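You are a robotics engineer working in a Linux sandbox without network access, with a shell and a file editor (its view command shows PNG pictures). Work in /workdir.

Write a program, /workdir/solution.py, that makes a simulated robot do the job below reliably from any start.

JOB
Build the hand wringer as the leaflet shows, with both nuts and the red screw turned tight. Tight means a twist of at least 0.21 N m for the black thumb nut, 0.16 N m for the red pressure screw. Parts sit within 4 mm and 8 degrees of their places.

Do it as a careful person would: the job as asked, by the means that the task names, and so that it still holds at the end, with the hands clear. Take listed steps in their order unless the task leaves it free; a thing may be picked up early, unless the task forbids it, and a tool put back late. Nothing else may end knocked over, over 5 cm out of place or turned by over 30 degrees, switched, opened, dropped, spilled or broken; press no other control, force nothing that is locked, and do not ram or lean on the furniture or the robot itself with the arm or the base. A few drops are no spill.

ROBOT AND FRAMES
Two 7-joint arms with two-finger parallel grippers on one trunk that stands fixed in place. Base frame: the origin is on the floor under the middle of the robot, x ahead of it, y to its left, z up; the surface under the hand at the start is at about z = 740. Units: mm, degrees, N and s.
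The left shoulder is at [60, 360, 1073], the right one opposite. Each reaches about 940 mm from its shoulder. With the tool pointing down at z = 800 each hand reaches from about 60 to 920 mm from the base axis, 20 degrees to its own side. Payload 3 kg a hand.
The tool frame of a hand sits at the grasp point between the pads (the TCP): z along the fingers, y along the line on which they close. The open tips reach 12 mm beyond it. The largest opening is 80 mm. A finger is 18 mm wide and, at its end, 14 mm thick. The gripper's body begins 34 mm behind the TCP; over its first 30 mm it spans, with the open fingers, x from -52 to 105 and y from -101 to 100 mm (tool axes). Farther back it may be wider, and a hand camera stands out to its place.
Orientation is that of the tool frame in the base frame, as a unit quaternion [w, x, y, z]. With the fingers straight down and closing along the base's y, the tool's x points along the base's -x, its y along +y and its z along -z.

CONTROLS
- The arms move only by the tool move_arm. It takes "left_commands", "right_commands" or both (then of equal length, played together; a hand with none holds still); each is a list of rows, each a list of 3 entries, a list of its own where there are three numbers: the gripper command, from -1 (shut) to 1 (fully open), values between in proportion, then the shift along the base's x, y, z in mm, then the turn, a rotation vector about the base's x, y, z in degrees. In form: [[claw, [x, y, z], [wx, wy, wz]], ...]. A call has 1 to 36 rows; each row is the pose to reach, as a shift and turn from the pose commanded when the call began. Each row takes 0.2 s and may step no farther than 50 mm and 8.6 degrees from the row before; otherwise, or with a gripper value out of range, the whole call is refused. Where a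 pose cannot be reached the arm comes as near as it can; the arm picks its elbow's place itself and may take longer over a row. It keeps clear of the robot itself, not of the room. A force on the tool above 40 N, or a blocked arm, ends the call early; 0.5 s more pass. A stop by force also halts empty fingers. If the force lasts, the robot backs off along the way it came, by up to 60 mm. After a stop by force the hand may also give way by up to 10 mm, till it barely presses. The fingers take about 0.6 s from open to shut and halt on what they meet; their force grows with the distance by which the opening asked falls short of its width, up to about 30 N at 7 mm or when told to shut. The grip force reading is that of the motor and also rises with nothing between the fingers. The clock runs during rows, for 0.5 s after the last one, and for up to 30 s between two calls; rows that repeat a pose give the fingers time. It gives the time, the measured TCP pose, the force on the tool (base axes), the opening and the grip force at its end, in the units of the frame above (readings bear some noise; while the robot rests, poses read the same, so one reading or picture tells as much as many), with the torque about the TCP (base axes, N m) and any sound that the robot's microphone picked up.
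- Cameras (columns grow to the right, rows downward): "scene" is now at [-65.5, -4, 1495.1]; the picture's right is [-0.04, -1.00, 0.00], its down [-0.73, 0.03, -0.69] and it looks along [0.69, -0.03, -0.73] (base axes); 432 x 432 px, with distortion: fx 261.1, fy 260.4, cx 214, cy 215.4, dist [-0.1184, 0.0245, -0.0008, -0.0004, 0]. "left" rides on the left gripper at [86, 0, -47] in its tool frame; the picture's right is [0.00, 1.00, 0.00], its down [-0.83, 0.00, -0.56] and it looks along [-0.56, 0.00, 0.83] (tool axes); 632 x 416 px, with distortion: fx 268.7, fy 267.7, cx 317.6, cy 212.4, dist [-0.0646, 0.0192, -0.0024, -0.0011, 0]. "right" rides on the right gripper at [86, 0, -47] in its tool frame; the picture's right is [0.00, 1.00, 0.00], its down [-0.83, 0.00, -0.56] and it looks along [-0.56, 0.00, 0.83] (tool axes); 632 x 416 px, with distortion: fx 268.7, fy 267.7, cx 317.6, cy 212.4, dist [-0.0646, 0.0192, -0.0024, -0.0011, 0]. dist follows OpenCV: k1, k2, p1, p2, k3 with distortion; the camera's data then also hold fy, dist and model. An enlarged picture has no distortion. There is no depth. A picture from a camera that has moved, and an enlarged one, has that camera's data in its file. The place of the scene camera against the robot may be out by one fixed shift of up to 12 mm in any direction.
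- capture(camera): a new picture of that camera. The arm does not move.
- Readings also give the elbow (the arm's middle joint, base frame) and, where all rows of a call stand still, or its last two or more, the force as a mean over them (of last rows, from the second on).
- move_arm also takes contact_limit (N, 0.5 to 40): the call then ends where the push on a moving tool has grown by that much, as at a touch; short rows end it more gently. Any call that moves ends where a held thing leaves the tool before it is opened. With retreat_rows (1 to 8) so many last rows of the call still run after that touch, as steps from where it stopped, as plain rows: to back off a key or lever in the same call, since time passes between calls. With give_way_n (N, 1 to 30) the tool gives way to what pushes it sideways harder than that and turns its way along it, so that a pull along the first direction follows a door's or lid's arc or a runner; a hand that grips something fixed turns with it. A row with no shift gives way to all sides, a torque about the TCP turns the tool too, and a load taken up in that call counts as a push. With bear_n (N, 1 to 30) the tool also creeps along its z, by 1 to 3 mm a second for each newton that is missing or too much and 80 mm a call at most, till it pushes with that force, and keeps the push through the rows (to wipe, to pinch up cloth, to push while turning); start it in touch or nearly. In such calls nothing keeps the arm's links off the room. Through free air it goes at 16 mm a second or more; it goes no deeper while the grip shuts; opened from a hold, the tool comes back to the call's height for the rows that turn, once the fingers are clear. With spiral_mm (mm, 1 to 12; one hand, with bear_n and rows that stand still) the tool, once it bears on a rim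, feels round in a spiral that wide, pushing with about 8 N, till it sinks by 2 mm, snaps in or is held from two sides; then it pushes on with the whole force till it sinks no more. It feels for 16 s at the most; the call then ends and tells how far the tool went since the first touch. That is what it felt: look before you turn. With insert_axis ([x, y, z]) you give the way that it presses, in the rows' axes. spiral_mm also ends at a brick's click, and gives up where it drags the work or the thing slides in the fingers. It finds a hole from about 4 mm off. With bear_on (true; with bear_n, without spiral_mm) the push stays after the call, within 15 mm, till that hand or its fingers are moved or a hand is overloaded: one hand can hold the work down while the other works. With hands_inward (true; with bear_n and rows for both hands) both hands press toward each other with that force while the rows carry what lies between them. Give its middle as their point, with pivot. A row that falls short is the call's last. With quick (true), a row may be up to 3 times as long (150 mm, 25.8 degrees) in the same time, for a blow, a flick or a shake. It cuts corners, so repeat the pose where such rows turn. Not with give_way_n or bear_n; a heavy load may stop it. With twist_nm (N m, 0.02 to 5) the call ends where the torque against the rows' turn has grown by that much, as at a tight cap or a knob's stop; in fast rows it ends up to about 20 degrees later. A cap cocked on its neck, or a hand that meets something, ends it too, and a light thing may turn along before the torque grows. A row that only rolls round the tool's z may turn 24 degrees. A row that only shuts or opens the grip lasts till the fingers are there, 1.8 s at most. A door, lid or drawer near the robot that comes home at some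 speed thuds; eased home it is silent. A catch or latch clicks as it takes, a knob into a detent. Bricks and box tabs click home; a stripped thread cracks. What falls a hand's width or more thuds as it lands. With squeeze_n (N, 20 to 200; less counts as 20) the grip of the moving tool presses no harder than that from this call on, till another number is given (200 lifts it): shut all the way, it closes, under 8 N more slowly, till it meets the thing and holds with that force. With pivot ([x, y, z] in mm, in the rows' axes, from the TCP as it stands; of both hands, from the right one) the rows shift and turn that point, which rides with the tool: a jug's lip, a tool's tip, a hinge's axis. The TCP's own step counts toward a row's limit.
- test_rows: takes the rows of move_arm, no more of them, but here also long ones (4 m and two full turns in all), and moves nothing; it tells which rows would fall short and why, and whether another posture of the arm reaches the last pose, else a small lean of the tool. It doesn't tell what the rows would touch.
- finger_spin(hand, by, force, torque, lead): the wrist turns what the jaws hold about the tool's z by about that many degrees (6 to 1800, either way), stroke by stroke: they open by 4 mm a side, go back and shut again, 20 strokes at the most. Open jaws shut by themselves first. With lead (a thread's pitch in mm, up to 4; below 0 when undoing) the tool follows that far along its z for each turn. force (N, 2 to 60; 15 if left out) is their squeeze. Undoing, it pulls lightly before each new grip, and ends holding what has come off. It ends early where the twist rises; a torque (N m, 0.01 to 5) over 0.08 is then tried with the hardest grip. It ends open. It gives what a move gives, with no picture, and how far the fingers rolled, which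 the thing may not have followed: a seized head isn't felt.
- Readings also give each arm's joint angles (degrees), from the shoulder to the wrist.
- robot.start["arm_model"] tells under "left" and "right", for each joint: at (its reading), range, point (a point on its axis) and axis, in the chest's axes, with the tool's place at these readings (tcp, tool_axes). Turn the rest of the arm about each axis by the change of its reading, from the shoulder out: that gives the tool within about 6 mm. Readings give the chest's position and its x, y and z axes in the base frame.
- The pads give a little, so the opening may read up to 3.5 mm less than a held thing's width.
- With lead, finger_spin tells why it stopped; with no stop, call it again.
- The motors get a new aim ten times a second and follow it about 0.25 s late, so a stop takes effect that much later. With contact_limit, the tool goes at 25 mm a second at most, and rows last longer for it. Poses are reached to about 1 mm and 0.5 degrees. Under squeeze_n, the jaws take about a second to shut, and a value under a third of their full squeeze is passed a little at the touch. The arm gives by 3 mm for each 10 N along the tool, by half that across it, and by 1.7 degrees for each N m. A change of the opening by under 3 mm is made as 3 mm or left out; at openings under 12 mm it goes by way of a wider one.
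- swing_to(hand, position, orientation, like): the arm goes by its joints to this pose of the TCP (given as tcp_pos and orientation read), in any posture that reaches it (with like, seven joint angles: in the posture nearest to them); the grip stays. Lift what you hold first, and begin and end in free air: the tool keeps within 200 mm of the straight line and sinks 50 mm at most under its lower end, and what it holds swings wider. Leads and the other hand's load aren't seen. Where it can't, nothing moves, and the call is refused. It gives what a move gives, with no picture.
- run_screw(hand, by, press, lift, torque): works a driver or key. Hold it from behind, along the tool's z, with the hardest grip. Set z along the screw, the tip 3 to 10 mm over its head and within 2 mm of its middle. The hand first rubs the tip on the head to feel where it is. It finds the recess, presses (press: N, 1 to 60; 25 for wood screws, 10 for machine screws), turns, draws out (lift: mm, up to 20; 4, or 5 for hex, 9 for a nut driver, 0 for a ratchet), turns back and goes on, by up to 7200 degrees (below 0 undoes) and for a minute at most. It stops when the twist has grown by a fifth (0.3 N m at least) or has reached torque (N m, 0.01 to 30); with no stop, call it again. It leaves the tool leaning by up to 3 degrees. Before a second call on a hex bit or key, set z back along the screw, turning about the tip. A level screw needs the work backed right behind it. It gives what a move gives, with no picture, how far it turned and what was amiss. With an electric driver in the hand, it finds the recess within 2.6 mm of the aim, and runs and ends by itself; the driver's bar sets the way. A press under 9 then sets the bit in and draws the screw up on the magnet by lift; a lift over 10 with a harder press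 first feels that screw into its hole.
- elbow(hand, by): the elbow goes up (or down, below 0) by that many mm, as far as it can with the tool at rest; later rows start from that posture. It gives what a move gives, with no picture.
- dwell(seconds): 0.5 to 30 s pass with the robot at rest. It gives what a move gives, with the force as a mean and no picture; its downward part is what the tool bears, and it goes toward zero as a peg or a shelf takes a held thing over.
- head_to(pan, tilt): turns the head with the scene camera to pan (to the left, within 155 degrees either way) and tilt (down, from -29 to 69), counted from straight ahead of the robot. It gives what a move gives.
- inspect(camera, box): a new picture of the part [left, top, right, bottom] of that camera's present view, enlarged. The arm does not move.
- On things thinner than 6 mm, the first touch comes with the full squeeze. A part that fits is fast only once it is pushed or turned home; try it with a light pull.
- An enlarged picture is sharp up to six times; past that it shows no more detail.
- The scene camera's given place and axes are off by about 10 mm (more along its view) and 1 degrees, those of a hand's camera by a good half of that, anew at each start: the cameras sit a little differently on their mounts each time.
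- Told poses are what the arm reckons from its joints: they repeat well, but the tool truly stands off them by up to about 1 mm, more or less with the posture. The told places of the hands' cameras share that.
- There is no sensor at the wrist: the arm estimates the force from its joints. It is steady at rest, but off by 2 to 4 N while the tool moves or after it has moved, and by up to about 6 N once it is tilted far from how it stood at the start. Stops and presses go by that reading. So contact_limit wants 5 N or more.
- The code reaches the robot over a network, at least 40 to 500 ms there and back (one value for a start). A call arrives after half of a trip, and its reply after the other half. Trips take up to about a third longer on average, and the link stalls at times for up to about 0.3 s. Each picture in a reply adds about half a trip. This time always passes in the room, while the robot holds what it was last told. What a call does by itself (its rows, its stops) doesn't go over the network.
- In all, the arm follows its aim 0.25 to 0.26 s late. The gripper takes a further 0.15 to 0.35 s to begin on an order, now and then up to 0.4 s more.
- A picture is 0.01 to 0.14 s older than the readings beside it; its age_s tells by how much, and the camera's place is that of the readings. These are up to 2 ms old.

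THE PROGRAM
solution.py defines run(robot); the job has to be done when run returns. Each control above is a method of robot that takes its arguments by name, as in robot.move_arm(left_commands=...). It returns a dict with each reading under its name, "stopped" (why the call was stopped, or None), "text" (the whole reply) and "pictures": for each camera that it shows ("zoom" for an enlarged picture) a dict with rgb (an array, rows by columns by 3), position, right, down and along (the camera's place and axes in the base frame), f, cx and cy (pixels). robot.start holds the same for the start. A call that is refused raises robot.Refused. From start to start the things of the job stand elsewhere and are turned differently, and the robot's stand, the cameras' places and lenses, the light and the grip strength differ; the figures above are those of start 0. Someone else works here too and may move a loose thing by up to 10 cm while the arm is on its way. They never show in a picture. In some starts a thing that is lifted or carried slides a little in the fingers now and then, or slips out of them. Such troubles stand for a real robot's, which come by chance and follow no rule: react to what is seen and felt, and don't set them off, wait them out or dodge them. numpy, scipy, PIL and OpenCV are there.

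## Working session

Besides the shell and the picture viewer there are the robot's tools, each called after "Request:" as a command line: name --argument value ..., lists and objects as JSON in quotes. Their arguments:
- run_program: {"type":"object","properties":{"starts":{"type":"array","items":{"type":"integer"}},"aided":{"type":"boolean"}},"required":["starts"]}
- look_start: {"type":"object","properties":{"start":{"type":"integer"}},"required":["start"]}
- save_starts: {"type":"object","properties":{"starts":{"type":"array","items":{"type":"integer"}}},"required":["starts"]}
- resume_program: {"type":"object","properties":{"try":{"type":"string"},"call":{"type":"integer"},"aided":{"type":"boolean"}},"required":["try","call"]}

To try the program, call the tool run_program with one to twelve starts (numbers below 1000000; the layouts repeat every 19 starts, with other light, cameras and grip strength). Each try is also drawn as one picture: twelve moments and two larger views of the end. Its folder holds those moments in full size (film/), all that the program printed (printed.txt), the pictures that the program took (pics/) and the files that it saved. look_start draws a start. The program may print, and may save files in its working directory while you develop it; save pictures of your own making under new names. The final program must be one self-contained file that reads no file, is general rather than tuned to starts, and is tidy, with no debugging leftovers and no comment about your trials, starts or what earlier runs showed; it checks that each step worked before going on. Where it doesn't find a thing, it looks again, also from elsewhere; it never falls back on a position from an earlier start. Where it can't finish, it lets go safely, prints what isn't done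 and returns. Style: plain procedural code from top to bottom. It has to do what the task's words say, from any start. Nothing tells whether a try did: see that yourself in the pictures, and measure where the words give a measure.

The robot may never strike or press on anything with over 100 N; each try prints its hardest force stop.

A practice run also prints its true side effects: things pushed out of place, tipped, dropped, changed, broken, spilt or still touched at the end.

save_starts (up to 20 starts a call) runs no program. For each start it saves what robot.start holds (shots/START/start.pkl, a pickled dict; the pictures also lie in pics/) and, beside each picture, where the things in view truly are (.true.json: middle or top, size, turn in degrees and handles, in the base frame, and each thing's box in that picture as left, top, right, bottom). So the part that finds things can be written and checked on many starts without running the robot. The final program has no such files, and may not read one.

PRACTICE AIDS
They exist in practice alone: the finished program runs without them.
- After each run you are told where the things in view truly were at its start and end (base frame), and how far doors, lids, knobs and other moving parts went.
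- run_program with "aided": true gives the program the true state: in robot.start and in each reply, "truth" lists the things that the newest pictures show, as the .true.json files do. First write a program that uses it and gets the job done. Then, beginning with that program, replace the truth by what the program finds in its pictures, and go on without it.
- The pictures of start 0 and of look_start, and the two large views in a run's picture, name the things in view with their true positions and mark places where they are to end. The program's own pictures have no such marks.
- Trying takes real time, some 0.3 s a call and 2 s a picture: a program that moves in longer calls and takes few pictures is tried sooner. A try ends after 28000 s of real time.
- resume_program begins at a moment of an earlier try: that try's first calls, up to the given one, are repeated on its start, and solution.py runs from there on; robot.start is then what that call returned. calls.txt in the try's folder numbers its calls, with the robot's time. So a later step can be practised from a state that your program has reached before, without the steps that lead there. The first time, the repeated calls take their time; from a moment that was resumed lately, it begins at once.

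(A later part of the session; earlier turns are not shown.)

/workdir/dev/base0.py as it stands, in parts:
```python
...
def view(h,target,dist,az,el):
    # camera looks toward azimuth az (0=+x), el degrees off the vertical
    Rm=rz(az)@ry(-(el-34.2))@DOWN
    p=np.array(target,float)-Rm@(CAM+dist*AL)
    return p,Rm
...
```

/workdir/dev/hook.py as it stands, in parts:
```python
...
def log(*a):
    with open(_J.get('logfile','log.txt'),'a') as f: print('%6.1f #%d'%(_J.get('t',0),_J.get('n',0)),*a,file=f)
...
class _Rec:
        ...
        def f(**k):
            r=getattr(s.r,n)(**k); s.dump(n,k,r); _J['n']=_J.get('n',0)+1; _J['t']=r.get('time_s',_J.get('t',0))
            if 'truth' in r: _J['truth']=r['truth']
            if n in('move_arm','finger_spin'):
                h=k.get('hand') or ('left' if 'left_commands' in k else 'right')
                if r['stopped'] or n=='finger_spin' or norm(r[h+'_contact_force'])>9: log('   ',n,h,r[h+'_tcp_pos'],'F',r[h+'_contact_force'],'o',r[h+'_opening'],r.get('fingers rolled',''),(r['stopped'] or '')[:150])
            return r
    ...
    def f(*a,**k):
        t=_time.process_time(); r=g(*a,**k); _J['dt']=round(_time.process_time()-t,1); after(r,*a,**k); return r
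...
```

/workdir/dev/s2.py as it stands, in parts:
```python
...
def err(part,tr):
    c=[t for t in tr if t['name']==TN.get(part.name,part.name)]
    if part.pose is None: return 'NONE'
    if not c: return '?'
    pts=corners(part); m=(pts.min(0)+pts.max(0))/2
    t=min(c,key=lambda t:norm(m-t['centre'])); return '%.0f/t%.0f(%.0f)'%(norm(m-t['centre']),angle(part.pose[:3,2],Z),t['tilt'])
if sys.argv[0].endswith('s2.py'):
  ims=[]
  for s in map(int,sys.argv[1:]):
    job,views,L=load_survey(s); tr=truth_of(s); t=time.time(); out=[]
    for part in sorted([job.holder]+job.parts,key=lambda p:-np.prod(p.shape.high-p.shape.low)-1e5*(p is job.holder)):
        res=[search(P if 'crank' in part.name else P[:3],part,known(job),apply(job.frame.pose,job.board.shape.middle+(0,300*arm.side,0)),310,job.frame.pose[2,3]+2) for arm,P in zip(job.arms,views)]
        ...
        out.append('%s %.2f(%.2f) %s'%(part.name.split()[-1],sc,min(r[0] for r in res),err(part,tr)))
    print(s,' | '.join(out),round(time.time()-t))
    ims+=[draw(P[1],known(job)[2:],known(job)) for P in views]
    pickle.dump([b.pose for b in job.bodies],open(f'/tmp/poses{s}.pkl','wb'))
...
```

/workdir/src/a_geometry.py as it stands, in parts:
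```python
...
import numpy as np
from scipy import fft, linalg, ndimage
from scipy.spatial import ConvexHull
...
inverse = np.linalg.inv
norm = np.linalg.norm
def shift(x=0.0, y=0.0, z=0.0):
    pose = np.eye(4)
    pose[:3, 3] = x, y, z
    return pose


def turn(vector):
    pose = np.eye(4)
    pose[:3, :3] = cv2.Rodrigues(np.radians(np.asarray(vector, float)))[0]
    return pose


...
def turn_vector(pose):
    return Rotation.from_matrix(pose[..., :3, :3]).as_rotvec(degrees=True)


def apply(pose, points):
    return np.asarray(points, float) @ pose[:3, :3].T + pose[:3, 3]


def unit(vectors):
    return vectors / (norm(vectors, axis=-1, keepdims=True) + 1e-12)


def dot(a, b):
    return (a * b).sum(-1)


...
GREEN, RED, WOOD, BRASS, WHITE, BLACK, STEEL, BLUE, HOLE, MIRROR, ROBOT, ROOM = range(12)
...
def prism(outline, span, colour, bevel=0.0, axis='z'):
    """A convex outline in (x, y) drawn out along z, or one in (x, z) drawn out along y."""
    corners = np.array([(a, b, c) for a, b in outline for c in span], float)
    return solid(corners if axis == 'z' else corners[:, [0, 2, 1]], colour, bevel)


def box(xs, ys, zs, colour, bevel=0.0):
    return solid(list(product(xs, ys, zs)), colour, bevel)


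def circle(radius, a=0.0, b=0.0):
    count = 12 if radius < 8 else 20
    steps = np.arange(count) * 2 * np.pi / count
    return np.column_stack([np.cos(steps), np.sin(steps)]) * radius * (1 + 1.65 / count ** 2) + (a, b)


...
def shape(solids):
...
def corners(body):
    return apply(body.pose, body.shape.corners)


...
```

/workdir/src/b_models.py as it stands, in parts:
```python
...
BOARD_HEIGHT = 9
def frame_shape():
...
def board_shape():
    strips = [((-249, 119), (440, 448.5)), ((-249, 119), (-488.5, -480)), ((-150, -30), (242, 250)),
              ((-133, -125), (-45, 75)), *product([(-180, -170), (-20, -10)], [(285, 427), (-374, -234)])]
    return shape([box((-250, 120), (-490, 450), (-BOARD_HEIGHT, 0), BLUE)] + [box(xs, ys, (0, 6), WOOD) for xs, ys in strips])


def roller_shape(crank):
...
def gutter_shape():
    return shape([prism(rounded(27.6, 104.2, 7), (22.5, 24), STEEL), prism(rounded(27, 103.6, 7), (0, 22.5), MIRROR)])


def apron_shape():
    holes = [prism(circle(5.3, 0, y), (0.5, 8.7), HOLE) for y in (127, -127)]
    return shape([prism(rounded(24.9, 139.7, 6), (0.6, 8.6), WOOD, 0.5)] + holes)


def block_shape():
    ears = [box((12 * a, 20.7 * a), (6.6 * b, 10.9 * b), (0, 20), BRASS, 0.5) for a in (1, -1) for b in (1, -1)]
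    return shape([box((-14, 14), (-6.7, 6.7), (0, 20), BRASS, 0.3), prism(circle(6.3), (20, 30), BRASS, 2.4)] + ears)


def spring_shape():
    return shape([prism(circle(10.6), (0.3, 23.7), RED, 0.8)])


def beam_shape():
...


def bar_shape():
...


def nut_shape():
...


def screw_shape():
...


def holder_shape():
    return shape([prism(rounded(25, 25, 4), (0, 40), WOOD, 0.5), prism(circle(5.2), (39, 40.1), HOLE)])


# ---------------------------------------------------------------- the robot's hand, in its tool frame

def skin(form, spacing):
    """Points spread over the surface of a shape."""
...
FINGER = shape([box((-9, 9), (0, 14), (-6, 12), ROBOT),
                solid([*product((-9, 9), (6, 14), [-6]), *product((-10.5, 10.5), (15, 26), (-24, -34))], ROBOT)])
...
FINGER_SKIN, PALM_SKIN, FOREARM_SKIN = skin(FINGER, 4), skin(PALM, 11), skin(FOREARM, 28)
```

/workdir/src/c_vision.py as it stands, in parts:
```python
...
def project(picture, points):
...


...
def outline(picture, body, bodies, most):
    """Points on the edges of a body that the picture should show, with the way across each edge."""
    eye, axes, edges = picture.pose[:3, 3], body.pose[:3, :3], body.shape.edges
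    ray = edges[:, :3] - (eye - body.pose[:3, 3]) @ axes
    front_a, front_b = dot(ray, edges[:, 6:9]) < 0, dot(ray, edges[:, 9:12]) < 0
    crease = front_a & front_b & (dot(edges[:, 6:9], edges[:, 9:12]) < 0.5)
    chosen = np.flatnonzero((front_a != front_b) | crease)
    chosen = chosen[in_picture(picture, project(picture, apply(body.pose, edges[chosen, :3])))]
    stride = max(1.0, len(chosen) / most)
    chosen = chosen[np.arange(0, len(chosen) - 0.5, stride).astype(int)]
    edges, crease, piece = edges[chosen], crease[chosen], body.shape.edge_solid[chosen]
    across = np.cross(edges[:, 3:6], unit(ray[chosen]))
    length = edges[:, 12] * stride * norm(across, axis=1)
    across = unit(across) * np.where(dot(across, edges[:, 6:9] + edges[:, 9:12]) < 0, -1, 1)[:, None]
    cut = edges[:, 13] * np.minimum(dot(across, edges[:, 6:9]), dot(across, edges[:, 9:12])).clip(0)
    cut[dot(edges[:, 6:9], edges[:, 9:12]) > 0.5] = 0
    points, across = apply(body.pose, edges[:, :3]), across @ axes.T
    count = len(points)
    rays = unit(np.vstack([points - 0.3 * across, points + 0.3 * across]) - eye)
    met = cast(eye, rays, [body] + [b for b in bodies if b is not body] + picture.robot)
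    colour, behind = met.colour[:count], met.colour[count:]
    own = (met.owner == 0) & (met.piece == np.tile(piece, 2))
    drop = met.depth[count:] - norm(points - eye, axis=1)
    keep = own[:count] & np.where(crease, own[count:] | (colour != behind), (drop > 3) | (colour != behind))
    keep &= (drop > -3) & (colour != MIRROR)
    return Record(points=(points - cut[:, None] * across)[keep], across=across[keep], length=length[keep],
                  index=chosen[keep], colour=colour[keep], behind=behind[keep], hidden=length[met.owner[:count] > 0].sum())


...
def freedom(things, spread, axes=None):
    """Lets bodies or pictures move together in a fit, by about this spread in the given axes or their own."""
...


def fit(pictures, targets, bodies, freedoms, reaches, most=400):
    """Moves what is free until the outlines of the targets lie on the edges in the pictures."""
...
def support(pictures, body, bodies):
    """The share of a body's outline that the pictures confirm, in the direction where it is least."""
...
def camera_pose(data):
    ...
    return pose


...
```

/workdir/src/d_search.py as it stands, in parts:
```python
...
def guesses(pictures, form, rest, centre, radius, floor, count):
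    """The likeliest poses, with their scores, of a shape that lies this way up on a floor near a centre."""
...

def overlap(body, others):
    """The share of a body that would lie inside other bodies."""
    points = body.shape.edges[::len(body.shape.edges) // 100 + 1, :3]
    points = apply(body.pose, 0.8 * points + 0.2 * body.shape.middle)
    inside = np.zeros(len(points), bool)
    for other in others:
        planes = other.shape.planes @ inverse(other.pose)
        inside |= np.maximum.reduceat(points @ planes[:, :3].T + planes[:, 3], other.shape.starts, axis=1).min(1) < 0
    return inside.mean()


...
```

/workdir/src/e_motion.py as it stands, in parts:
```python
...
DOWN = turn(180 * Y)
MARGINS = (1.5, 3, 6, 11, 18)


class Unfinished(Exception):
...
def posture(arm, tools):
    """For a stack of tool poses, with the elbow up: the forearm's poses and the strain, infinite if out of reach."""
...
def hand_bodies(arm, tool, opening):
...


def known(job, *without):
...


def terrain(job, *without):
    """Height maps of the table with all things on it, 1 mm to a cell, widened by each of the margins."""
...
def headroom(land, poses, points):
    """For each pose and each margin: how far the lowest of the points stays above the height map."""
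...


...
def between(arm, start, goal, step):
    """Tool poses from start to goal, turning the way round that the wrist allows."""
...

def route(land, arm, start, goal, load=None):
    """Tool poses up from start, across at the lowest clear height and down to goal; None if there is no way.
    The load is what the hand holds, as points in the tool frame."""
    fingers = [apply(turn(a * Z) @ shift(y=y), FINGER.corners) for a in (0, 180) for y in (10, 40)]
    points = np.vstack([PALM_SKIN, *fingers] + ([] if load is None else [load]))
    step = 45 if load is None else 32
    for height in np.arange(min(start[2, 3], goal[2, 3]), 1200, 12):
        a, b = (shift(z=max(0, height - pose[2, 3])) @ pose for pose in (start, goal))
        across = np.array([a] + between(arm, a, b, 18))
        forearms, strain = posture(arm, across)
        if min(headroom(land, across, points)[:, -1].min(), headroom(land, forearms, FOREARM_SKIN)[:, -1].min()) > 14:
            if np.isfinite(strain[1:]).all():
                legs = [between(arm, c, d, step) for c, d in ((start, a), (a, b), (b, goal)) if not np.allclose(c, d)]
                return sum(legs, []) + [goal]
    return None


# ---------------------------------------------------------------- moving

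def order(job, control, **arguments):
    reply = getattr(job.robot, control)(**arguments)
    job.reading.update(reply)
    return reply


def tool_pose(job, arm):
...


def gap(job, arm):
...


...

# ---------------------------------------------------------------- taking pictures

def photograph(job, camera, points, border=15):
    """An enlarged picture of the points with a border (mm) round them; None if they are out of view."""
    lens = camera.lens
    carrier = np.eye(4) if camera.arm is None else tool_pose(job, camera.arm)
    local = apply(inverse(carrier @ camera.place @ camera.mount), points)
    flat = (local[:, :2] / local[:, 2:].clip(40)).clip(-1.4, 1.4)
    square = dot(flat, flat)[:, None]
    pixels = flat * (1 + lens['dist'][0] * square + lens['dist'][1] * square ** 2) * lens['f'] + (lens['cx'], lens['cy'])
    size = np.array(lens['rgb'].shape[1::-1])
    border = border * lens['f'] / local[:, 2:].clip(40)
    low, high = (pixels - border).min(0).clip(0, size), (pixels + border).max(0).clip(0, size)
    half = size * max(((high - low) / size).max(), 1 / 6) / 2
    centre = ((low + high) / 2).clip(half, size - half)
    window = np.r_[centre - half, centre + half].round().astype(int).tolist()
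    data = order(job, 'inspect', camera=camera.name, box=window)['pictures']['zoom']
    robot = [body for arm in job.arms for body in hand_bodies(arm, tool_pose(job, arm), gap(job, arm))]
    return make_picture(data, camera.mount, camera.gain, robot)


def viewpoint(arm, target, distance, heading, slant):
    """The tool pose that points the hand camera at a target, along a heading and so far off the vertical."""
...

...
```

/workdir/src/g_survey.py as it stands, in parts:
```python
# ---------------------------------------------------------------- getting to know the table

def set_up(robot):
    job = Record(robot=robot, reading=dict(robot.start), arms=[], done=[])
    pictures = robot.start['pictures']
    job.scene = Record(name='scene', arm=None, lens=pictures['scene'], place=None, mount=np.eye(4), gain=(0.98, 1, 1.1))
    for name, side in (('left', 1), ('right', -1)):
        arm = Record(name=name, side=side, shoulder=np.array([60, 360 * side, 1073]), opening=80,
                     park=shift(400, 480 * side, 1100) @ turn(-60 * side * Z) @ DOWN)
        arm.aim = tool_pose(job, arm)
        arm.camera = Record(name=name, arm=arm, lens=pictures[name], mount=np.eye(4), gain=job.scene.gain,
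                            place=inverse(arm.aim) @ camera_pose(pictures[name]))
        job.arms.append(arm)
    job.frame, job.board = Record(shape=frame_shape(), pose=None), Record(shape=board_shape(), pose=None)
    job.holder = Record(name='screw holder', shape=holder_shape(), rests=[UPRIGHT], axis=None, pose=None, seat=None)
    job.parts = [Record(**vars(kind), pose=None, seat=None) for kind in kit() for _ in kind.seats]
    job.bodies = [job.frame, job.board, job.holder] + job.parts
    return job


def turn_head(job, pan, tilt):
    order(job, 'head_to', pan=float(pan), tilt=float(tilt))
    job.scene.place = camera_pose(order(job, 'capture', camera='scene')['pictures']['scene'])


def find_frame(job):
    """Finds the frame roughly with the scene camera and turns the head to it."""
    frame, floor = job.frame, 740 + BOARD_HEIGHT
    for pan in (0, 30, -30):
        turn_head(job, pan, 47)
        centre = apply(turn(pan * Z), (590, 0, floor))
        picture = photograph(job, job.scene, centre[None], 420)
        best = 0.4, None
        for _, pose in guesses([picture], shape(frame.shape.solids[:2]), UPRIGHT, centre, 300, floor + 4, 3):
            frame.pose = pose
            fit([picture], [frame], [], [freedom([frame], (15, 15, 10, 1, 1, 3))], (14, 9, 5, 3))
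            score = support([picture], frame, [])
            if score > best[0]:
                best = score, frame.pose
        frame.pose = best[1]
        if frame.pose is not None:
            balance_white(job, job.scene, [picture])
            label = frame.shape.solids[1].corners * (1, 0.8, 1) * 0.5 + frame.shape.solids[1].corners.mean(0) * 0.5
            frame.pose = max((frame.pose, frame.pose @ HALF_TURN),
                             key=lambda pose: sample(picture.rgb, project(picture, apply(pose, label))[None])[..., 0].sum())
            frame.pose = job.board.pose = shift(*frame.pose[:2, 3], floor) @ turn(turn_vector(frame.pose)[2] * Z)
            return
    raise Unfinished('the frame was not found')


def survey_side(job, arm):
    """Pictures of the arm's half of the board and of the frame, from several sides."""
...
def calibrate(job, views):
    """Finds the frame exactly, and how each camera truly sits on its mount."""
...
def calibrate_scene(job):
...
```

```bash
cd /workdir; cat dev/e6.py; sed -n 1,45p dev/base1.py; ls runs | tr '\n' ' '; for r in runs/01[0-3]*; do echo == $r; grep -n "spin" -B6 -A1 $r/solution.py | tail -14 | cut -c1-220; done
```

```text
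def run(robot):
    init(robot); D=[]
    cr=[t for t in robot.start['truth'] if t['name']=='crank roller'][0]
    F=np.array([cr['centre'][0]+171,cr['centre'][1]+22,0])
    def snap(tag,h,box=None):
        r=robot.capture(camera=h) if box is None else robot.inspect(camera=h,box=box)
        D.append(dict(tag=tag,cam=h,pic=list(r['pictures'].values())[0],state={k:v for k,v in S['r'].items() if k not in('pictures','truth','arm_model')},truth=r['truth']))
    def v(h,t,d,az,el):
        p,Rm=view(h,F+t,d,az,el); go(h,p,Rm,step=48,hold=1)
    go('left',[420,450,1120]); go('right',[420,-450,1120])
    S['r']=robot.head_to(pan=float(np.degrees(np.arctan2(F[1],F[0]+65))),tilt=50); snap('scene','scene')
    for h,s in (('left',1),('right',-1)):
        v(h,[-60,330*s,755],400,-90*s,15); snap('survey',h); snap('surveyz',h,[140,70,492,302])
        v(h,[0,0,850],360,-150*s,35); snap('cal',h,[130,70,502,315])
        v(h,[0,0,850],360,-80*s,15); snap('cal',h,[130,70,502,315])
        v(h,[0,0,850],360,10*s,30); snap('cal',h,[130,70,502,315])
        v(h,[0,0,880],400,-60*s,58); snap('cal',h,[130,70,502,315])
        go(h,F+[-100,330*s,1050],DOWN); snap('fing',h,[110,250,270,400]); snap('fing',h,[365,250,525,400])
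    if abs(F[0]-515)<1 and abs(F[1])<1:
      for h,o,s in (('left','right',1),('right','left',-1)):
        go(h,[560,200*s,1000],DOWN)
        for az,el in ((90,85),(130,80),(90,55)):
            go(o,*view(o,[420,200*s,1200],450,az*s,el)); snap('arm',o)
        go(o,[450,-400*s,1100],DOWN); snap('arm','scene')
    pickle.dump((F,D),open('data.pkl','wb'))
import numpy as np, pickle, time
from scipy.spatial.transform import Rotation as Rot
S={}
DOWN=np.diag([-1.,1,-1])
def rz(a): return Rot.from_euler('z',a,degrees=True).as_matrix()
def ry(a): return Rot.from_euler('y',a,degrees=True).as_matrix()
def rx(a): return Rot.from_euler('x',a,degrees=True).as_matrix()
def log(*a):
    with open('log.txt','a') as f: print(*a,file=f)
def pose(h):
    r=S['r']; q=r[h+'_orientation']
    return np.array(r[h+'_tcp_pos'],float),Rot.from_quat([q[1],q[2],q[3],q[0]]).as_matrix()
def init(robot):
    S['robot']=robot; S['r']=robot.start; S['g']={h:robot.start[h+'_opening'] if robot.start[h+'_grip_force']<10 else 0 for h in ('left','right')}; S['c']={h:pose(h) for h in ('left','right')}
def extra(r):
    return [l for l in r['text'].split('\n') if not l.startswith(('left','right','chest','head','time','stopped in','stops so','hardest'))]
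def rep(h,tag):
    r=S['r']; log(r['time_s'],h[0],tag,r[h+'_tcp_pos'],'F',r[h+'_contact_force'],'M',r[h+'_moment'],'o',r[h+'_opening'],r[h+'_grip_force'],(r['stopped'] or '')[:90],extra(r) or '')
def go(h,p=None,Rm=None,g=None,step=35,hold=0,**kw):
    p0,R0=S['c'][h]
    if Rm is None: Rm=R0
    if p is None: p=p0
    if g is not None: S['g'][h]=g
    d=np.array(p,float)-p0; w=Rot.from_matrix(Rm@R0.T).as_rotvec(degrees=True)
    n=int(max(1,np.ceil(np.linalg.norm(d)/step),np.ceil(np.linalg.norm(w)/8)))
    rows=[[S['g'][h]/40-1,(d*k/n).tolist(),(w*k/n).tolist()] for k in range(1,n+1)]
    rows+=rows[-1:]*hold
    S['r']=S['robot'].move_arm(**{h+'_commands':rows},**kw)
    S['c'][h]=pose(h) if S['r']['stopped'] or 'bear_n' in kw else (np.array(p,float),Rm)
    rep(h,np.round(p,1).tolist())
    return S['r']
def truth(name):
    r=S['robot'].capture(camera='scene')
    log('   TRUTH',[(t['name'],t['centre'],t['yaw'],t['tilt']) for t in r['truth'] if name in t['name']])
    return [t for t in r['truth'] if name in t['name']]
def szoom(X,rad):
    c=S['robot'].start['pictures']['scene'] if 'scene' in S['robot'].start['pictures'] else S['robot'].capture(camera='scene')['pictures']['scene']
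    v=np.array(X)-c['position']; d=v@c['along']; u=c['cx']+c['f']*(v@c['right'])/d; w=c['cy']+c['f']*(v@c['down'])/d; r=rad*c['f']/d
    S['robot'].inspect(camera='scene',box=[int(u-r),int(w-r),int(u+r),int(w+r)])
def pp(h,name,p,Rp,w,q,Rq,hover,rel,top=1030):
    p=np.array(p,float); q=np.array(q,float); up=np.array([0,0,1.])
    go(h,[p[0],p[1],top],Rp,g=w); go(h,p+40*up); go(h,p,step=5,contact_limit=8); go(h,g=0)
    go(h,p+40*up,step=15); go(h,[p[0],p[1],top]); go(h,[q[0],q[1],top],Rq); go(h,q+hover*up,hold=2)
    go(h,q-2*up,step=5,contact_limit=10); szoom(F+[0,0,860],190)
    go(h,g=rel); go(h,S['c'][h][0]+30*up,step=10); go(h,[q[0],q[1],top]); go(h,[p[0],p[1],top],Rp); truth(name); szoom(F+[0,0,860],190)
002_start0 003_start0 004_start1 005_start5 006_start5 007_start2 008_start2 009_start2 010_start2 011_start2 012_start2 013_start2 014_start11 014_start14 014_start16 014_start4 014_start7 014_start9 015_start0 015_start1 015_start10 015_start14 015_start15 015_start16 015_start18 015_start3 015_start5 015_start6 015_start8 015_start9 == runs/010_start2
44-    go(h,q-2*up,step=5,contact_limit=10); szoom(F+[0,0,860],190)
45-    go(h,g=rel); go(h,S['c'][h][0]+30*up,step=10); go(h,[q[0],q[1],top]); go(h,[p[0],p[1],top],Rp); truth(name); szoom(F+[0,0,860],190)
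46-F=np.array([515,-50,0.])
47:def spin(h,**kw):
48:    S['r']=S['robot'].finger_spin(hand=h,**kw); S['c'][h]=pose(h); S['g'][h]=S['r'][h+'_opening']; rep(h,kw); log('   q',S['r'][h+'_orientation'],S['r'][h+'_joint angles'],[k for k in S['r'] if not k.startswith(('left
49-def yaw(h):
--
59-    truth('nut')
60-    go(h,g=60); go(h,S['c'][h][0]+80*up)
61-    p=F+[80,-430,811]; q=F+[0,0,967+58]
62-    go(h,[p[0],p[1],1060],rz(0)@DOWN,g=60); go(h,p+40*up);  robot.inspect(camera=h,box=[180,180,460,366]); go(h,p,step=5,contact_limit=8); go(h,g=0)
63-    go(h,p+50*up,step=10);go(h,[p[0],p[1],1060]); robot.inspect(camera=h,box=[120,150,520,416]); go(h,[q[0],q[1],1060],rz(120)@DOWN); go(h,q+8*up,hold=2); robot.inspect(camera=h,box=[120,150,520,416])
64-    go(h,q-25*up,step=1,contact_limit=6); truth('pressure screw')
65:    spin(h,by=720,lead=1.25,torque=0.25); truth('pressure screw'); robot.inspect(camera=h,box=[120,150,520,416])
== runs/011_start2
45-    go(h,g=rel); go(h,S['c'][h][0]+30*up,step=10); go(h,[q[0],q[1],top]); go(h,[p[0],p[1],top],Rp); truth(name); szoom(F+[0,0,860],190)
46-F=np.array([515,-50,0.])
47:def spin(h,**kw):
48:    S['r']=S['robot'].finger_spin(hand=h,**kw); S['c'][h]=pose(h); S['g'][h]=S['r'][h+'_opening']; rep(h,kw)
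49-def yaw(h):
--
63-    curve(h,'nut')
64-    go(h,g=60); go(h,S['c'][h][0]+80*up)
65-    p=F+[80,-430,811]; q=F+[-.5,0,967+58]
66-    go(h,[p[0],p[1],1060],rz(0)@DOWN,g=60); go(h,p+40*up);  go(h,p,step=5,contact_limit=8); go(h,g=0)
67-    go(h,p+50*up,step=10);go(h,[p[0],p[1],1060]); go(h,[q[0],q[1],1060],rz(120)@DOWN); go(h,q+8*up,hold=2)
68-    go(h,q-40*up,step=2,contact_limit=6); truth('pressure screw')
69:    spin(h,by=1800,lead=1.25,torque=0.25); truth('pressure screw'); log(S['r']['text'][-300:])
70-    curve(h,'pressure screw'); truth('beam')
== runs/012_start2
59-    log('Y',out)
60-def run(robot):
61-    init(robot); h='right'; up=np.array([0,0,1.])
62-    go(h,Rm=rz(170)@S['c'][h][1])
63:    spin(h,by=720,lead=1,torque=0.3); truth('nut'); log(S['r']['text'][-200:],yaw(h))
64-    curve(h,'nut')
65-    go(h,g=60); go(h,S['c'][h][0]+80*up)
66-    p=F+[80,-430,811]; q=F+[-.5,0,967+58]
67-    go(h,[p[0],p[1],1060],rz(0)@DOWN,g=60); go(h,p+40*up);  go(h,p,step=5,contact_limit=8); go(h,g=0)
68-    go(h,p+50*up,step=10);go(h,[p[0],p[1],1060]); go(h,[q[0],q[1],1060],rz(120)@DOWN); go(h,q+8*up,hold=2)
69-    go(h,q-40*up,step=2,contact_limit=6); truth('pressure screw')
70-    for i in range(4):
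71:        spin(h,by=720,lead=2,torque=0.25); truth('pressure screw'); log(S['r']['text'][-100:],yaw(h))
72-        if S['r']['fingers rolled']<700: break
== runs/013_start2
45-    go(h,g=rel); go(h,S['c'][h][0]+30*up,step=10); go(h,[q[0],q[1],top]); go(h,[p[0],p[1],top],Rp); truth(name); szoom(F+[0,0,860],190)
46-F=np.array([515,-50,0.])
47:def spin(h,**kw):
48:    S['r']=S['robot'].finger_spin(hand=h,**kw); S['c'][h]=pose(h); S['g'][h]=S['r'][h+'_opening']; rep(h,kw)
49-def yaw(h):
--
54-    go(h,Rm=rz(170)@S['c'][h][1]); go(h,Rm=rz(60)@S['c'][h][1]); robot.capture(camera=h)
55-    go(h,g=0); go(h,Rm=rz(-140)@S['c'][h][1]); out=[]
56-    for i in range(70):
57-        go(h,Rm=rz(-1.5)@S['c'][h][1]); out.append(st(h))
58-    log('Y',' '.join(out)); out=[]
59-    go(h,g=40); go(h,Rm=rz(170)@S['c'][h][1]); 
60:    spin(h,by=90,lead=1,torque=0.5); log('Y',st(h))
61-    go(h,g=0)
```

```bash
cd /workdir; cut -c1-210 runs/012_start2/log.txt | tail -14; grep -n "spin\|'by'" -B3 runs/009_start2/log.txt | cut -c1-210 | tail -14
```

```text
683.2 r [514.4, -50.1, 992.6] [513.9, -50.1, 992.5] F [-0.2, -0.1, 2.2] M [-0.09, 0.04, 0.64] o 38.9 27.8  
   TRUTH [('red pressure screw', [514.0, -50.0, 964.0], 29.0, 0)]
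684.5 r [514.4, -50.1, 992.6] [513.9, -50.1, 992.6] F [1.1, -0.7, -0.1] M [0.11, -0.03, 0.51] o 38.6 27.5  
685.5 r [514.4, -50.1, 992.6] [513.9, -50.1, 992.6] F [0.8, -0.1, 0.8] M [0.05, 0.13, 0.62] o 38.6 27.1  
686.5 r [514.4, -50.1, 992.6] [514.0, -50.1, 992.5] F [1.0, 0.5, 2.2] M [-0.04, 0.0, 0.84] o 38.6 27.4  
687.5 r [514.4, -50.1, 992.6] [513.9, -50.0, 992.5] F [1.0, 1.1, 0.8] M [-0.12, 0.1, 0.77] o 38.9 28.0  
   TRUTH [('red pressure screw', [514.0, -50.0, 964.0], 29.0, 0)]
688.7 r [514.4, -50.1, 992.6] [513.9, -50.0, 992.5] F [0.5, -0.4, 0.2] M [0.11, 0.06, 0.65] o 38.9 27.6  
689.7 r [514.4, -50.1, 992.6] [514.6, -50.3, 992.4] F [-0.1, 0.4, 1.2] M [-0.2, -0.02, 0.42] o 38.9 27.7  
690.7 r [514.4, -50.1, 992.6] [514.4, -50.3, 992.4] F [0.8, 2.0, 1.3] M [-0.17, 0.23, 0.71] o 38.6 27.6  
691.6 r [514.4, -50.1, 992.6] [514.3, -50.2, 992.4] F [1.6, 1.0, 0.4] M [-0.15, 0.05, 0.76] o 38.9 28.0  
   TRUTH [('red pressure screw', [514.0, -50.0, 964.0], 29.0, 0)]
Y [(19.3, 0.13), (16.2, 0.14), (14.7, 0.29), (12.9, 0.41), (11.4, 0.77), (9.5, 0.62), (7.3, 0.66), (5.4, 0.61), (3.4, 0.53), (1.1, 0.64), (-1.1, 0.51), (-2.8, 0.62), (-7.5, 0.84), (-12.7, 0.77), (-17.6, 0.65), 
   TRUTH [('black pressure beam', [516.0, -49.0, 918.0], 90.0, 4)]
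7-346.0 r [492.7, -177.0, 994.0] [492.4, -177.5, 994.1] F [0.9, -0.6, 1.1] M [0.11, -0.02, 0.06] o 27.3 27.7  
8-349.9 r [492.7, -177.0, 976.0] [492.7, -177.8, 982.2] F [0.5, 1.9, 1.6] M [-0.26, 0.03, 0.18] o 27.3 27.8 stopped in row 14 (right hand): the force on the tool changed by as much as was asked; the 
9-   TRUTH [('black thumb nut', [493.0, -178.0, 974.0], 30.0, 0), ('black thumb nut', [615.0, -423.0, 756.0], -128.0, 0)]
10:370.2 r {'by': 360, 'lead': 1, 'torque': 0.3} [492.6, -177.6, 981.3] F [0.6, 1.4, -0.3] M [-0.06, -0.14, -0.04] o 42.3 0.0  ['fingers rolled: 360.0', 'strokes: 3']
11-   q [0.001, 0.502, 0.865, -0.004] [6.0, -6.3, 17.0, 140.0, 2.1, 46.3, 81.7]
12-   TRUTH [('black thumb nut', [493.0, -178.0, 973.0], 30.0, 0), ('black thumb nut', [615.0, -423.0, 756.0], -128.0, 0)]
13:422.2 r {'by': 720, 'lead': 1, 'torque': 0.3} [492.6, -177.7, 979.8] F [0.7, 2.1, 0.3] M [-0.13, 0.05, 0.1] o 42.3 0.1  ['fingers rolled: 720.0', 'strokes: 5']
14-   q [-0.002, 0.504, 0.863, -0.003] [7.0, -6.0, 15.9, 140.0, 2.3, 46.3, 81.8]
15-   TRUTH [('black thumb nut', [493.0, -178.0, 971.0], 31.0, 0), ('black thumb nut', [615.0, -423.0, 756.0], -128.0, 0)]
16:485.1 r {'by': 1080, 'lead': 1, 'torque': 0.3} [492.6, -178.1, 976.8] F [1.6, 1.2, -0.4] M [-0.14, 0.13, 0.08] o 42.3 0.0  ['fingers rolled: 920.0', 'strokes: 6']
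```

```bash
cd /workdir; python3 - <<'EOF'
import re
def sub(f,a,b,n=1):
    s=open(f).read(); assert a in s,(f,a); open(f,'w').write(s.replace(a,b) if n==0 else s.replace(a,b,n))
sub('src/a_geometry.py','from scipy import fft, linalg, ndimage','from scipy import linalg, ndimage')
sub('src/b_models.py',"prism(circle(5.2), (39, 40.1), HOLE)","prism(circle(5.2), (0.1, 40.1), HOLE)")
sub('src/c_vision.py',"""length=length[keep],
                  index=chosen[keep], colour=colour[keep], behind=behind[keep], hidden=length[met.owner[:count] > 0].sum())""","""length=length[keep],
                  colour=colour[keep], behind=behind[keep])""")
s=open('src/d_search.py').read()
s=s[:s.index('def overlap')]+'''def probes(body):
    """About a hundred points just inside a body."""
    points = body.shape.edges[::len(body.shape.edges) // 100 + 1, :3]
    return apply(body.pose, points + 1.5 * unit(body.shape.middle - points))


def overlap(body, others):
    """The share of a body that would lie inside other bodies."""
    points = probes(body)
    inside = np.zeros(len(points), bool)
    for other in others:
        planes = other.shape.planes @ inverse(other.pose)
        outside = np.maximum.reduceat(points @ planes[:, :3].T + planes[:, 3], other.shape.starts, axis=1)
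        inside |= (outside < -1.5).any(1) & ~(outside[:, other.shape.colours == HOLE] < 3).any(1)
    return inside.mean()


def search(pictures, part, others, centre, radius, floor):
    """The best pose for a part near a centre, and its support."""
    found = [guess for rest in part.rests + part.leans for guess in guesses(pictures, part.shape, rest, centre, radius, floor, 6)]
    trials = [min((Record(shape=part.shape, pose=shift(z=rise) @ pose) for rise in (-BOARD_HEIGHT, 0, 6)),
                  key=lambda trial: overlap(trial, others)) for _, pose in sorted(found, key=lambda guess: -guess[0])]
    best = 0.0, None
    for trial in [trial for trial in trials if overlap(trial, others) < 0.25][:2 + len(found) // 3]:
        fit(pictures, [trial], others, [freedom([trial], part.spread)], (10, 7, 4, 2.5, 1.5), 250)
        score = support(pictures, trial, others) - overlap(trial, others)
        if score > best[0]:
            best = score, trial.pose
    return best


'''
open('src/d_search.py','w').write(s)

s=open('src/e_motion.py').read()
a=s.index('def order('); b=s.index('# ---------------------------------------------------------------- taking pictures')
s=s[:a]+'''def read(job, reply):
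    for arm in job.arms:
        if arm.name + '_tcp_pos' in reply:
            arm.tool = shift(*reply[arm.name + '_tcp_pos'])
            arm.tool[:3, :3] = Rotation.from_quat(np.roll(reply[arm.name + '_orientation'], -1)).as_matrix()
            arm.gap = reply[arm.name + '_opening']
            if arm.held is not None:
                arm.held.pose = arm.tool @ arm.hold


def order(job, control, **arguments):
    reply = getattr(job.robot, control)(**arguments)
    read(job, reply)
    return reply


def drive(job, arm, poses, **options):
    """Takes the tool through the poses; tells whether it got through without a stop."""
    for first in range(0, len(poses), 20):
        some = poses[first:first + 20]
        rows = [[float(arm.opening) / 40 - 1, (pose[:3, 3] - arm.tool[:3, 3]).tolist(),
                 turn_vector(pose @ inverse(arm.tool)).tolist()] for pose in some]
        reply = order(job, 'move_arm', **{arm.name + '_commands': rows}, **options)
        if reply['stopped'] or norm(arm.tool[:3, 3] - some[-1][:3, 3]) > 8:
            return False
    return True


def slide(job, arm, goal, step, **options):
    return drive(job, arm, between(arm, arm.tool, goal, step), **options)


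def feel(job, arm, goal, step=3):
    """Moves slowly and stops at a touch."""
    return slide(job, arm, goal, step, contact_limit=TOUCH)


def set_fingers(job, arm, opening):
    arm.opening = min(opening, 80)
    drive(job, arm, [arm.tool])


def travel(job, arm, goal):
    """Takes the tool over everything to a goal in free air, with the other arm out of the way."""
    other = job.arms[arm is job.arms[0]]
    if goal is not arm.park and norm(other.tool[:3, 3] - other.park[:3, 3]) > 30:
        travel(job, other, other.park)
    poses = route(terrain(job, arm.held), arm, goal)
    return poses is not None and drive(job, arm, poses)


'''+s[b:]
s=s.replace("carrier = np.eye(4) if camera.arm is None else tool_pose(job, camera.arm)","carrier = np.eye(4) if camera.arm is None else camera.arm.tool")
s=s.replace("hand_bodies(arm, tool_pose(job, arm), gap(job, arm))","hand_bodies(arm, arm.tool, arm.gap)")
s=s.replace("round them; None if they are out of view.","round them.")
s=s.replace("MARGINS = (1.5, 3, 6, 11, 18)\n","MARGINS = (1.5, 3, 6, 11, 18)\nTOUCH = 7\n")
a=s.index('def route('); b=s.index('# ---------------------------------------------------------------- moving')
s=s[:a]+'''def route(land, arm, goal):
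    """Tool poses up, across at the lowest clear height and down to the goal; None if there is no way."""
    fingers = [apply(turn(a * Z) @ shift(y=y), FINGER.corners) for a in (0, 180) for y in (10, 40)]
    points, step, clearance = np.vstack([PALM_SKIN, *fingers]), 45, 14
    if arm.held is not None:
        points, step, clearance = np.vstack([points, apply(arm.hold, skin(arm.held.shape, 12))]), 30, 28
    for height in np.arange(min(arm.tool[2, 3], goal[2, 3]), 1200, 12):
        a, b = (shift(z=max(0, height - pose[2, 3])) @ pose for pose in (arm.tool, goal))
        across = np.array([a] + between(arm, a, b, 18))
        forearms, strain = posture(arm, across)
        if (np.isfinite(strain[1:]).all() and headroom(land, across, points)[:, -1].min() > clearance
                and headroom(land, forearms, FOREARM_SKIN)[:, -1].min() > 14):
            legs = [between(arm, c, d, step) for c, d in ((arm.tool, a), (a, b), (b, goal)) if not np.allclose(c, d)]
            return sum(legs, []) + [goal]
    return None


'''+s[b:]
open('src/e_motion.py','w').write(s)
EOF
cat > src/f_parts.py <<'EOF'
# ---------------------------------------------------------------- how each part lies, is held and goes in

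UPRIGHT, HALF_TURN = np.eye(4), turn(180 * Z)
ALL_ROUND = [turn(a * Z) for a in range(0, 360, 15)]


def grips(bases, width, tilts, depths, cost=0.0):
    """Ways to hold a part. Each base is a tool pose in the part's frame, which is then tilted about the line
    on which the fingers close and drawn back by a depth; the first depth is the best."""
    return [Record(pose=base @ turn(tilt * Y) @ shift(z=-depth), width=width, opening=width + 2 * play,
                   cost=cost + abs(depth - depths[0]) / 3 + norm(base[:2, 3]) / 15 + (play < 5))
            for base, tilt, depth, play in product(bases, tilts, depths, (7, 4))]


def across(height, places=(0, 15, -15, 30, -30), rolls=(0,), yaws=(90,)):
    """Bases for holding a long part from above, the fingers closing across it."""
    return [shift(0, y, height) @ turn(roll * Y) @ turn(yaw * Z) @ DOWN for y, roll, yaw in product(places, rolls, yaws)]


def kind(name, form, seats, stages, holds, **details):
    """seats: the places in the frame. stages: heights over the seat at which the part is lined up.
    rests, leans: the ways up it can lie by itself and against something. alike: turns that leave it as it is.
    axis: what it is round about. spread: how far its pose may be off a guess. rolls: how else it may be put in.
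    drop: how far above the seat it is let go. release: how much the fingers then open. host: the part that takes it.
    pitch, torque: its thread and how hard it is tightened."""
    usual = dict(rests=[UPRIGHT], leans=[], alike=[UPRIGHT, HALF_TURN], axis=None, spread=(6, 6, 3, 2, 0.15, 8),
                 rolls=[], drop=0, release=12, host=None, pitch=0, torque=0)
    return Record(name=name, shape=form, seats=seats, stages=stages, grips=holds, **{**usual, **details})


def kit():
    """The parts in the leaflet's order."""
    small = dict(rests=[UPRIGHT, turn(90 * Y)], alike=ALL_ROUND, axis=Z, spread=(6, 12))
    steep, slight = [*range(-50, 51, 10), -65, 65, -80, 80, -90, 90], (0, 12, -12)
    ends = (1, -1)
    return [
        kind('drip gutter', gutter_shape(), [shift(z=11)], [16], grips(across(24), 56, slight, (-4, 0))),
        kind('crank roller', roller_shape(True), [shift(z=78)], [135, 60],
             grips(across(0, (0, -15, -30), [0, 4, -4, 8, -8, *range(-108, 109, 12)], (90, -90)), 42, [0], (3,)),
             rests=[turn(78 * Y), turn(-78 * Y)], alike=[UPRIGHT], spread=(6, 6, 3, 2, 12, 8), rolls=range(-80, 81, 20)),
        kind('apron board', apron_shape(), [shift(62 * end, 0, 85) for end in ends], [21],
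             grips(across(9), 49.7, slight, (2.5, 5)), release=5),
        kind('plain roller', roller_shape(False), [shift(z=120)], [93, 18],
             grips(across(0, rolls=(0, 10, -10, 20, -20)), 42, slight, (3,)), axis=Y, spread=(6, 6, 3, 2, 0.01, 8)),
        kind('bearing block', block_shape(), [shift(0, -127 * end, 125.5) for end in ends], [104, 74],
             grips([shift(z=15) @ DOWN], 13.4, (0, 7.5, -7.5), (7,))
             + grips([shift(z=11) @ turn(90 * Z) @ DOWN], 41.6, range(-180, 180, 15), (5, 8), 2),
             rests=[UPRIGHT, turn(90 * X), turn(90 * Y)], leans=[turn(140 * X), turn(180 * X)], spread=(6, 12), drop=22),
        kind('red spring', spring_shape(), [shift(0, -127 * end, 145.5) for end in ends], [58, 14],
             grips([shift(z=15) @ DOWN], 21.5, (0, 8, -8, 14, -14), (8,)) + grips([shift(z=13) @ DOWN], 21.5, steep, (5, 8), 1),
             **dict(small, alike=ALL_ROUND + [pose @ shift(z=24) @ turn(180 * Y) for pose in ALL_ROUND]), drop=2),
        kind('pressure beam', beam_shape(), [shift(z=169.5)], [60, 31], grips(across(13), 42, slight, (-2, 1))),
        kind('top bar', bar_shape(), [shift(z=196)], [32], grips(across(16), 59, slight, (-4, -1))),
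        kind('thumb nut', nut_shape(), [shift(22.3 * end, 127 * end, 212) for end in ends], [15],
             grips([shift(z=9.5) @ DOWN], 27.5, steep, (5, 8)), **small, drop=5, pitch=1, torque=0.32),
        kind('pressure screw', screw_shape(), [shift(z=183.5)], [40],
             grips([shift(z=55) @ DOWN], 39, range(-135, 136, 15), (3, 7)),
             **dict(small, rests=[turn(72 * Y)]), leans=[turn(a * Y) for a in (0, 90, 135, 180)],
             drop=8, host='top bar', pitch=2, torque=0.25)]


def nearest(part, goal):
    """The pose that is as good as the goal and closest to how the part is turned now."""
    goal = min((goal @ same for same in part.alike), key=lambda pose: norm(pose[:3, :3] - part.pose[:3, :3]))
    if part.axis is not None:
        goal = goal @ turn(part.axis * dot(part.axis, turn_vector(inverse(goal) @ part.pose)))
    return goal


def misfit(part, goal):
    """How far a part is from a goal, in mm and in degrees."""
    error = inverse(nearest(part, goal)) @ part.pose
    centre = part.shape.solids[0].corners.mean(0)
    return norm(apply(error, centre) - centre), norm(turn_vector(error))


EOF
python3 - <<'EOF'
s=open('/workdir/src/g_survey.py').read()
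a=s.index('def set_up'); b=s.index('def turn_head')
s=s[:a]+'''def set_up(robot):
    job = Record(robot=robot, kit=kit(), done=[])
    job.arms = [Record(name=name, side=side, shoulder=np.array([60, 360 * side, 1073]), opening=80, held=None,
                       park=shift(400, 480 * side, 1100) @ turn(-60 * side * Z) @ DOWN) for name, side in (('left', 1), ('right', -1))]
    read(job, robot.start)
    pictures = robot.start['pictures']
    job.scene = Record(name='scene', arm=None, lens=pictures['scene'], place=None, mount=np.eye(4), gain=(0.98, 1, 1.1))
    for arm in job.arms:
        arm.camera = Record(name=arm.name, arm=arm, lens=pictures[arm.name], mount=np.eye(4), gain=job.scene.gain,
                            place=inverse(arm.tool) @ camera_pose(pictures[arm.name]))
    job.frame, job.board = Record(shape=frame_shape(), pose=None), Record(shape=board_shape(), pose=None)
    job.leaflet = Record(shape=leaflet_shape(800), pose=None)
    holder = kind('screw holder', holder_shape(), [None], [], [], spread=(6, 6, 3, 2, 2, 12))
    job.parts = [Record(**vars(sort), pose=None, seat=None) for sort in job.kit + [holder] for _ in sort.seats]
    job.bodies = [job.frame, job.board, job.leaflet] + job.parts
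    return job


'''+s[b:]
s=s.replace("""@ turn(turn_vector(frame.pose)[2] * Z)
            return""","""@ turn(turn_vector(frame.pose)[2] * Z)
            job.leaflet.pose = frame.pose @ shift(120, 0, -BOARD_HEIGHT)
            return""")
s+='''def find_leaflet(job, arm):
    """Looks behind the arm's half of the board for the leaning plane on which two pictures show the same print.
    Until it is found, the whole back of the board counts as blocked."""
    pictures = []
    for y in (220, 400):
        target = apply(job.frame.pose, (230, y * arm.side, 120))
        if not travel(job, arm, viewpoint(arm, target, 400, 0, 55)):
            return False
        pictures.append(photograph(job, arm.camera, target[None], 400))
    sideways, up = np.meshgrid(np.arange(-450, 451, 5), np.arange(10, 270, 5))
    grid = np.dstack([up * 0.5, sideways, up * 0.866])
    greys = [np.log(picture.levels[1][..., 0] + 20) for picture in pictures]
    best = 0.5, None
    for x, yaw in product(range(110, 300, 5), range(-20, 21, 2)):
        pose = job.frame.pose @ shift(x, 310 * arm.side, -BOARD_HEIGHT) @ turn(yaw * Z)
        pixels = [project(picture, apply(pose, grid)) for picture in pictures]
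        a, b = (image - cv2.blur(image, (7, 7)) for image in map(sample, greys, np.divide(pixels, 2)))
        agreement = 2 * a * b / (cv2.blur(a * a + b * b, (7, 7)) + 0.005) * np.all(list(map(in_picture, pictures, pixels)), 0)
        agreement = ndimage.uniform_filter1d(agreement.mean(0), 84, mode='constant')
        if agreement.max() > best[0]:
            best = agreement.max(), pose @ shift(y=sideways[0, agreement.argmax()])
    if best[1] is not None:
        job.leaflet.shape, job.leaflet.pose = leaflet_shape(235), best[1]
    return best[1] is not None


def track(job, pictures, part, spread=None):
    """Refines the pose of a part; tells whether the pictures confirm it there."""
    trial, others = Record(shape=part.shape, pose=part.pose), known(job, part)
    fit(pictures, [trial], others, [freedom([trial], part.spread if spread is None else spread)], (6, 4, 2.5, 1.5, 1))
    if support(pictures, trial, others) < SURE:
        return False
    part.pose = trial.pose
    return True


def take_stock(job, views, floor=0):
    """Searches the views of each half of the board for the parts whose places are not known, the big ones first."""
    lost = [part for part in job.parts if part.pose is None]
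    for part in sorted(lost, key=lambda part: -np.prod((part.shape.high - part.shape.low)[:2])):
        centres = [apply(job.frame.pose, job.board.shape.middle + 270 * arm.side * Y) for arm in job.arms]
        score, pose = max((search(pictures, part, known(job), centre, 330, job.frame.pose[2, 3] + floor)
                           for pictures, centre in zip(views, centres)), key=lambda found: found[0])
        part.pose = pose if score > 0.4 else None


def get_to_know(job):
    for arm in job.arms:
        slide(job, arm, arm.park, 45)
    find_frame(job)
    views = [survey_side(job, arm) for arm in job.arms]
    calibrate(job, views)
    if not find_leaflet(job, job.arms[1]):
        find_leaflet(job, job.arms[0])
    take_stock(job, views)
    for arm in job.arms:
        travel(job, arm, arm.park)
    calibrate_scene(job)


'''
s=s.replace("# ---------------------------------------------------------------- getting to know the table\n","# ---------------------------------------------------------------- getting to know the table\n\nSURE = 0.45\n\n")
open('/workdir/src/g_survey.py','w').write(s)
s=open('/workdir/src/b_models.py').read()
s=s.replace('''# ---------------------------------------------------------------- the robot's hand''','''def leaflet_shape(half_width):
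    return shape([box((x, 200), (-half_width, half_width), (0, min(1.73 * (x + 14), 268)), ROOM) for x in range(-4, 151, 10)])


# ---------------------------------------------------------------- the robot's hand''')
open('/workdir/src/b_models.py','w').write(s)
s=open('/workdir/dev/s2.py').read()
a=s.index("    for part in sorted"); b=s.index("    print(s,")
s=s[:a]+'''    job.leaflet.pose=None; SC.clear(); take_stock(job,views)
    for part in job.parts: out.append('%s %.2f(%.2f) %s'%(part.name.split()[-1],max(SC[id(part)]),min(SC[id(part)]),err(part,tr)))
    pics=list(L); travel=lambda *a:True; photograph=lambda *a:pics.pop(0); find_leaflet(job,job.arms[1])
'''+s[b:]
s=s.replace("if sys.argv[0].endswith('s2.py'):","""if sys.argv[0].endswith('s2.py'):
  SC={}; _s=search
  def search(P,part,*a):
    r=_s(P,part,*a); SC.setdefault(id(part),[]).append(r[0]); return r""").replace("known(job)[2:]","known(job)[3:]")
open('/workdir/dev/s2.py','w').write(s)
EOF
export OMP_NUM_THREADS=1 OPENBLAS_NUM_THREADS=1; (python3 dev/s2.py 0 1 5 > /tmp/o1 &  python3 dev/s2.py 6 9 14 >/tmp/o2; wait); cat /tmp/o1 /tmp/o2
```

```text
0 gutter 0.75(0.25) 3/t2(0) | roller 0.81(0.79) 4/t78(78) | board 0.88(0.18) 1/t0(0) | board 0.77(0.18) 1/t0(0) | roller 0.82(0.28) 1/t0(2) | block 0.72(0.22) 3/t2(0) | block 0.67(0.22) 2/t1(0) | spring 0.89(0.40) 2/t3(0) | spring 0.84(0.40) 1/t2(0) | beam 0.62(0.18) 2/t0(0) | bar 0.78(0.23) 2/t0(0) | nut 0.87(0.32) 2/t1(0) | nut 0.84(0.32) 2/t1(0) | screw 0.78(0.39) 3/t7(0) | holder 0.49(0.21) 3/t1(0) 94
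1 gutter 0.94(0.23) 2/t1(0) | roller 0.82(0.78) 4/t78(78) | board 0.97(0.33) 1/t0(0) | board 0.95(0.33) 2/t0(0) | roller 0.88(0.18) 1/t0(2) | block 0.73(0.22) 3/t2(0) | block 0.71(0.22) 3/t2(0) | spring 0.95(0.31) 2/t1(0) | spring 0.81(0.31) 2/t1(0) | beam 0.76(0.09) 1/t0(0) | bar 0.77(0.17) 2/t0(0) | nut 0.87(0.06) 2/t1(0) | nut 0.83(0.06) 2/t1(0) | screw 0.76(0.29) 3/t5(0) | holder 0.50(0.09) ? 94
5 gutter 0.96(0.25) 2/t0(0) | roller 0.82(0.82) 5/t78(78) | board 0.94(0.13) 2/t0(0) | board 0.99(0.13) 1/t0(0) | roller 0.85(0.23) 1/t0(2) | block 0.68(0.21) 1/t2(0) | block 0.66(0.21) 1/t4(0) | spring 0.88(0.25) 1/t3(0) | spring 0.84(0.25) 1/t1(0) | beam 0.73(0.08) 1/t0(0) | bar 0.81(0.18) 2/t0(0) | nut 0.91(0.12) 1/t1(0) | nut 0.96(0.12) 2/t2(0) | screw 0.76(0.26) 5/t91(90) | holder 0.99(0.43) 2/t0(0) 99
6 gutter 0.93(0.16) 3/t1(0) | roller 0.86(0.80) 5/t78(78) | board 0.96(0.13) 1/t0(0) | board 0.86(0.13) 1/t1(0) | roller 0.88(0.28) 1/t0(2) | block 0.69(0.25) 1/t2(0) | block 0.70(0.25) 1/t1(0) | spring 0.90(0.35) 1/t1(0) | spring 0.82(0.35) 1/t3(0) | beam 0.77(0.11) 2/t0(0) | bar 0.80(0.00) 3/t0(0) | nut 0.91(0.07) 2/t1(0) | nut 0.85(0.07) 3/t2(0) | screw 0.82(0.20) 8/t87(90) | holder 0.97(0.26) ? 94
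9 gutter 0.96(0.21) 2/t0(0) | roller 0.84(0.80) 5/t78(78) | board 0.96(0.17) 2/t0(0) | board 0.93(0.17) 2/t0(0) | roller 0.90(0.16) 1/t0(2) | block 0.72(0.26) 2/t1(0) | block 0.84(0.26) 2/t1(0) | spring 0.95(0.29) 2/t87(90) | spring 0.90(0.29) 2/t1(0) | beam 0.79(0.11) 1/t0(0) | bar 0.78(0.18) 2/t0(0) | nut 0.90(0.18) 1/t2(0) | nut 0.82(0.18) 1/t1(0) | screw 0.71(0.22) 2/t6(0) | holder 0.51(0.11) 2/t1(0) 96
14 gutter 0.99(0.10) 2/t0(0) | roller 0.85(0.84) 5/t78(78) | board 0.98(0.15) 1/t0(0) | board 0.91(0.15) 1/t0(0) | roller 0.87(0.21) 1/t0(2) | block 0.70(0.25) 1/t3(0) | block 0.68(0.25) 5/t42(27) | spring 0.96(0.43) 1/t2(0) | spring 0.87(0.43) 1/t2(0) | beam 0.84(0.10) 1/t0(0) | bar 0.82(0.00) 2/t0(0) | nut 0.88(0.06) 2/t1(0) | nut 0.91(0.06) 2/t1(0) | screw 0.86(0.19) 9/t70(71) | holder 0.91(0.20) 2/t1(0) 98
```

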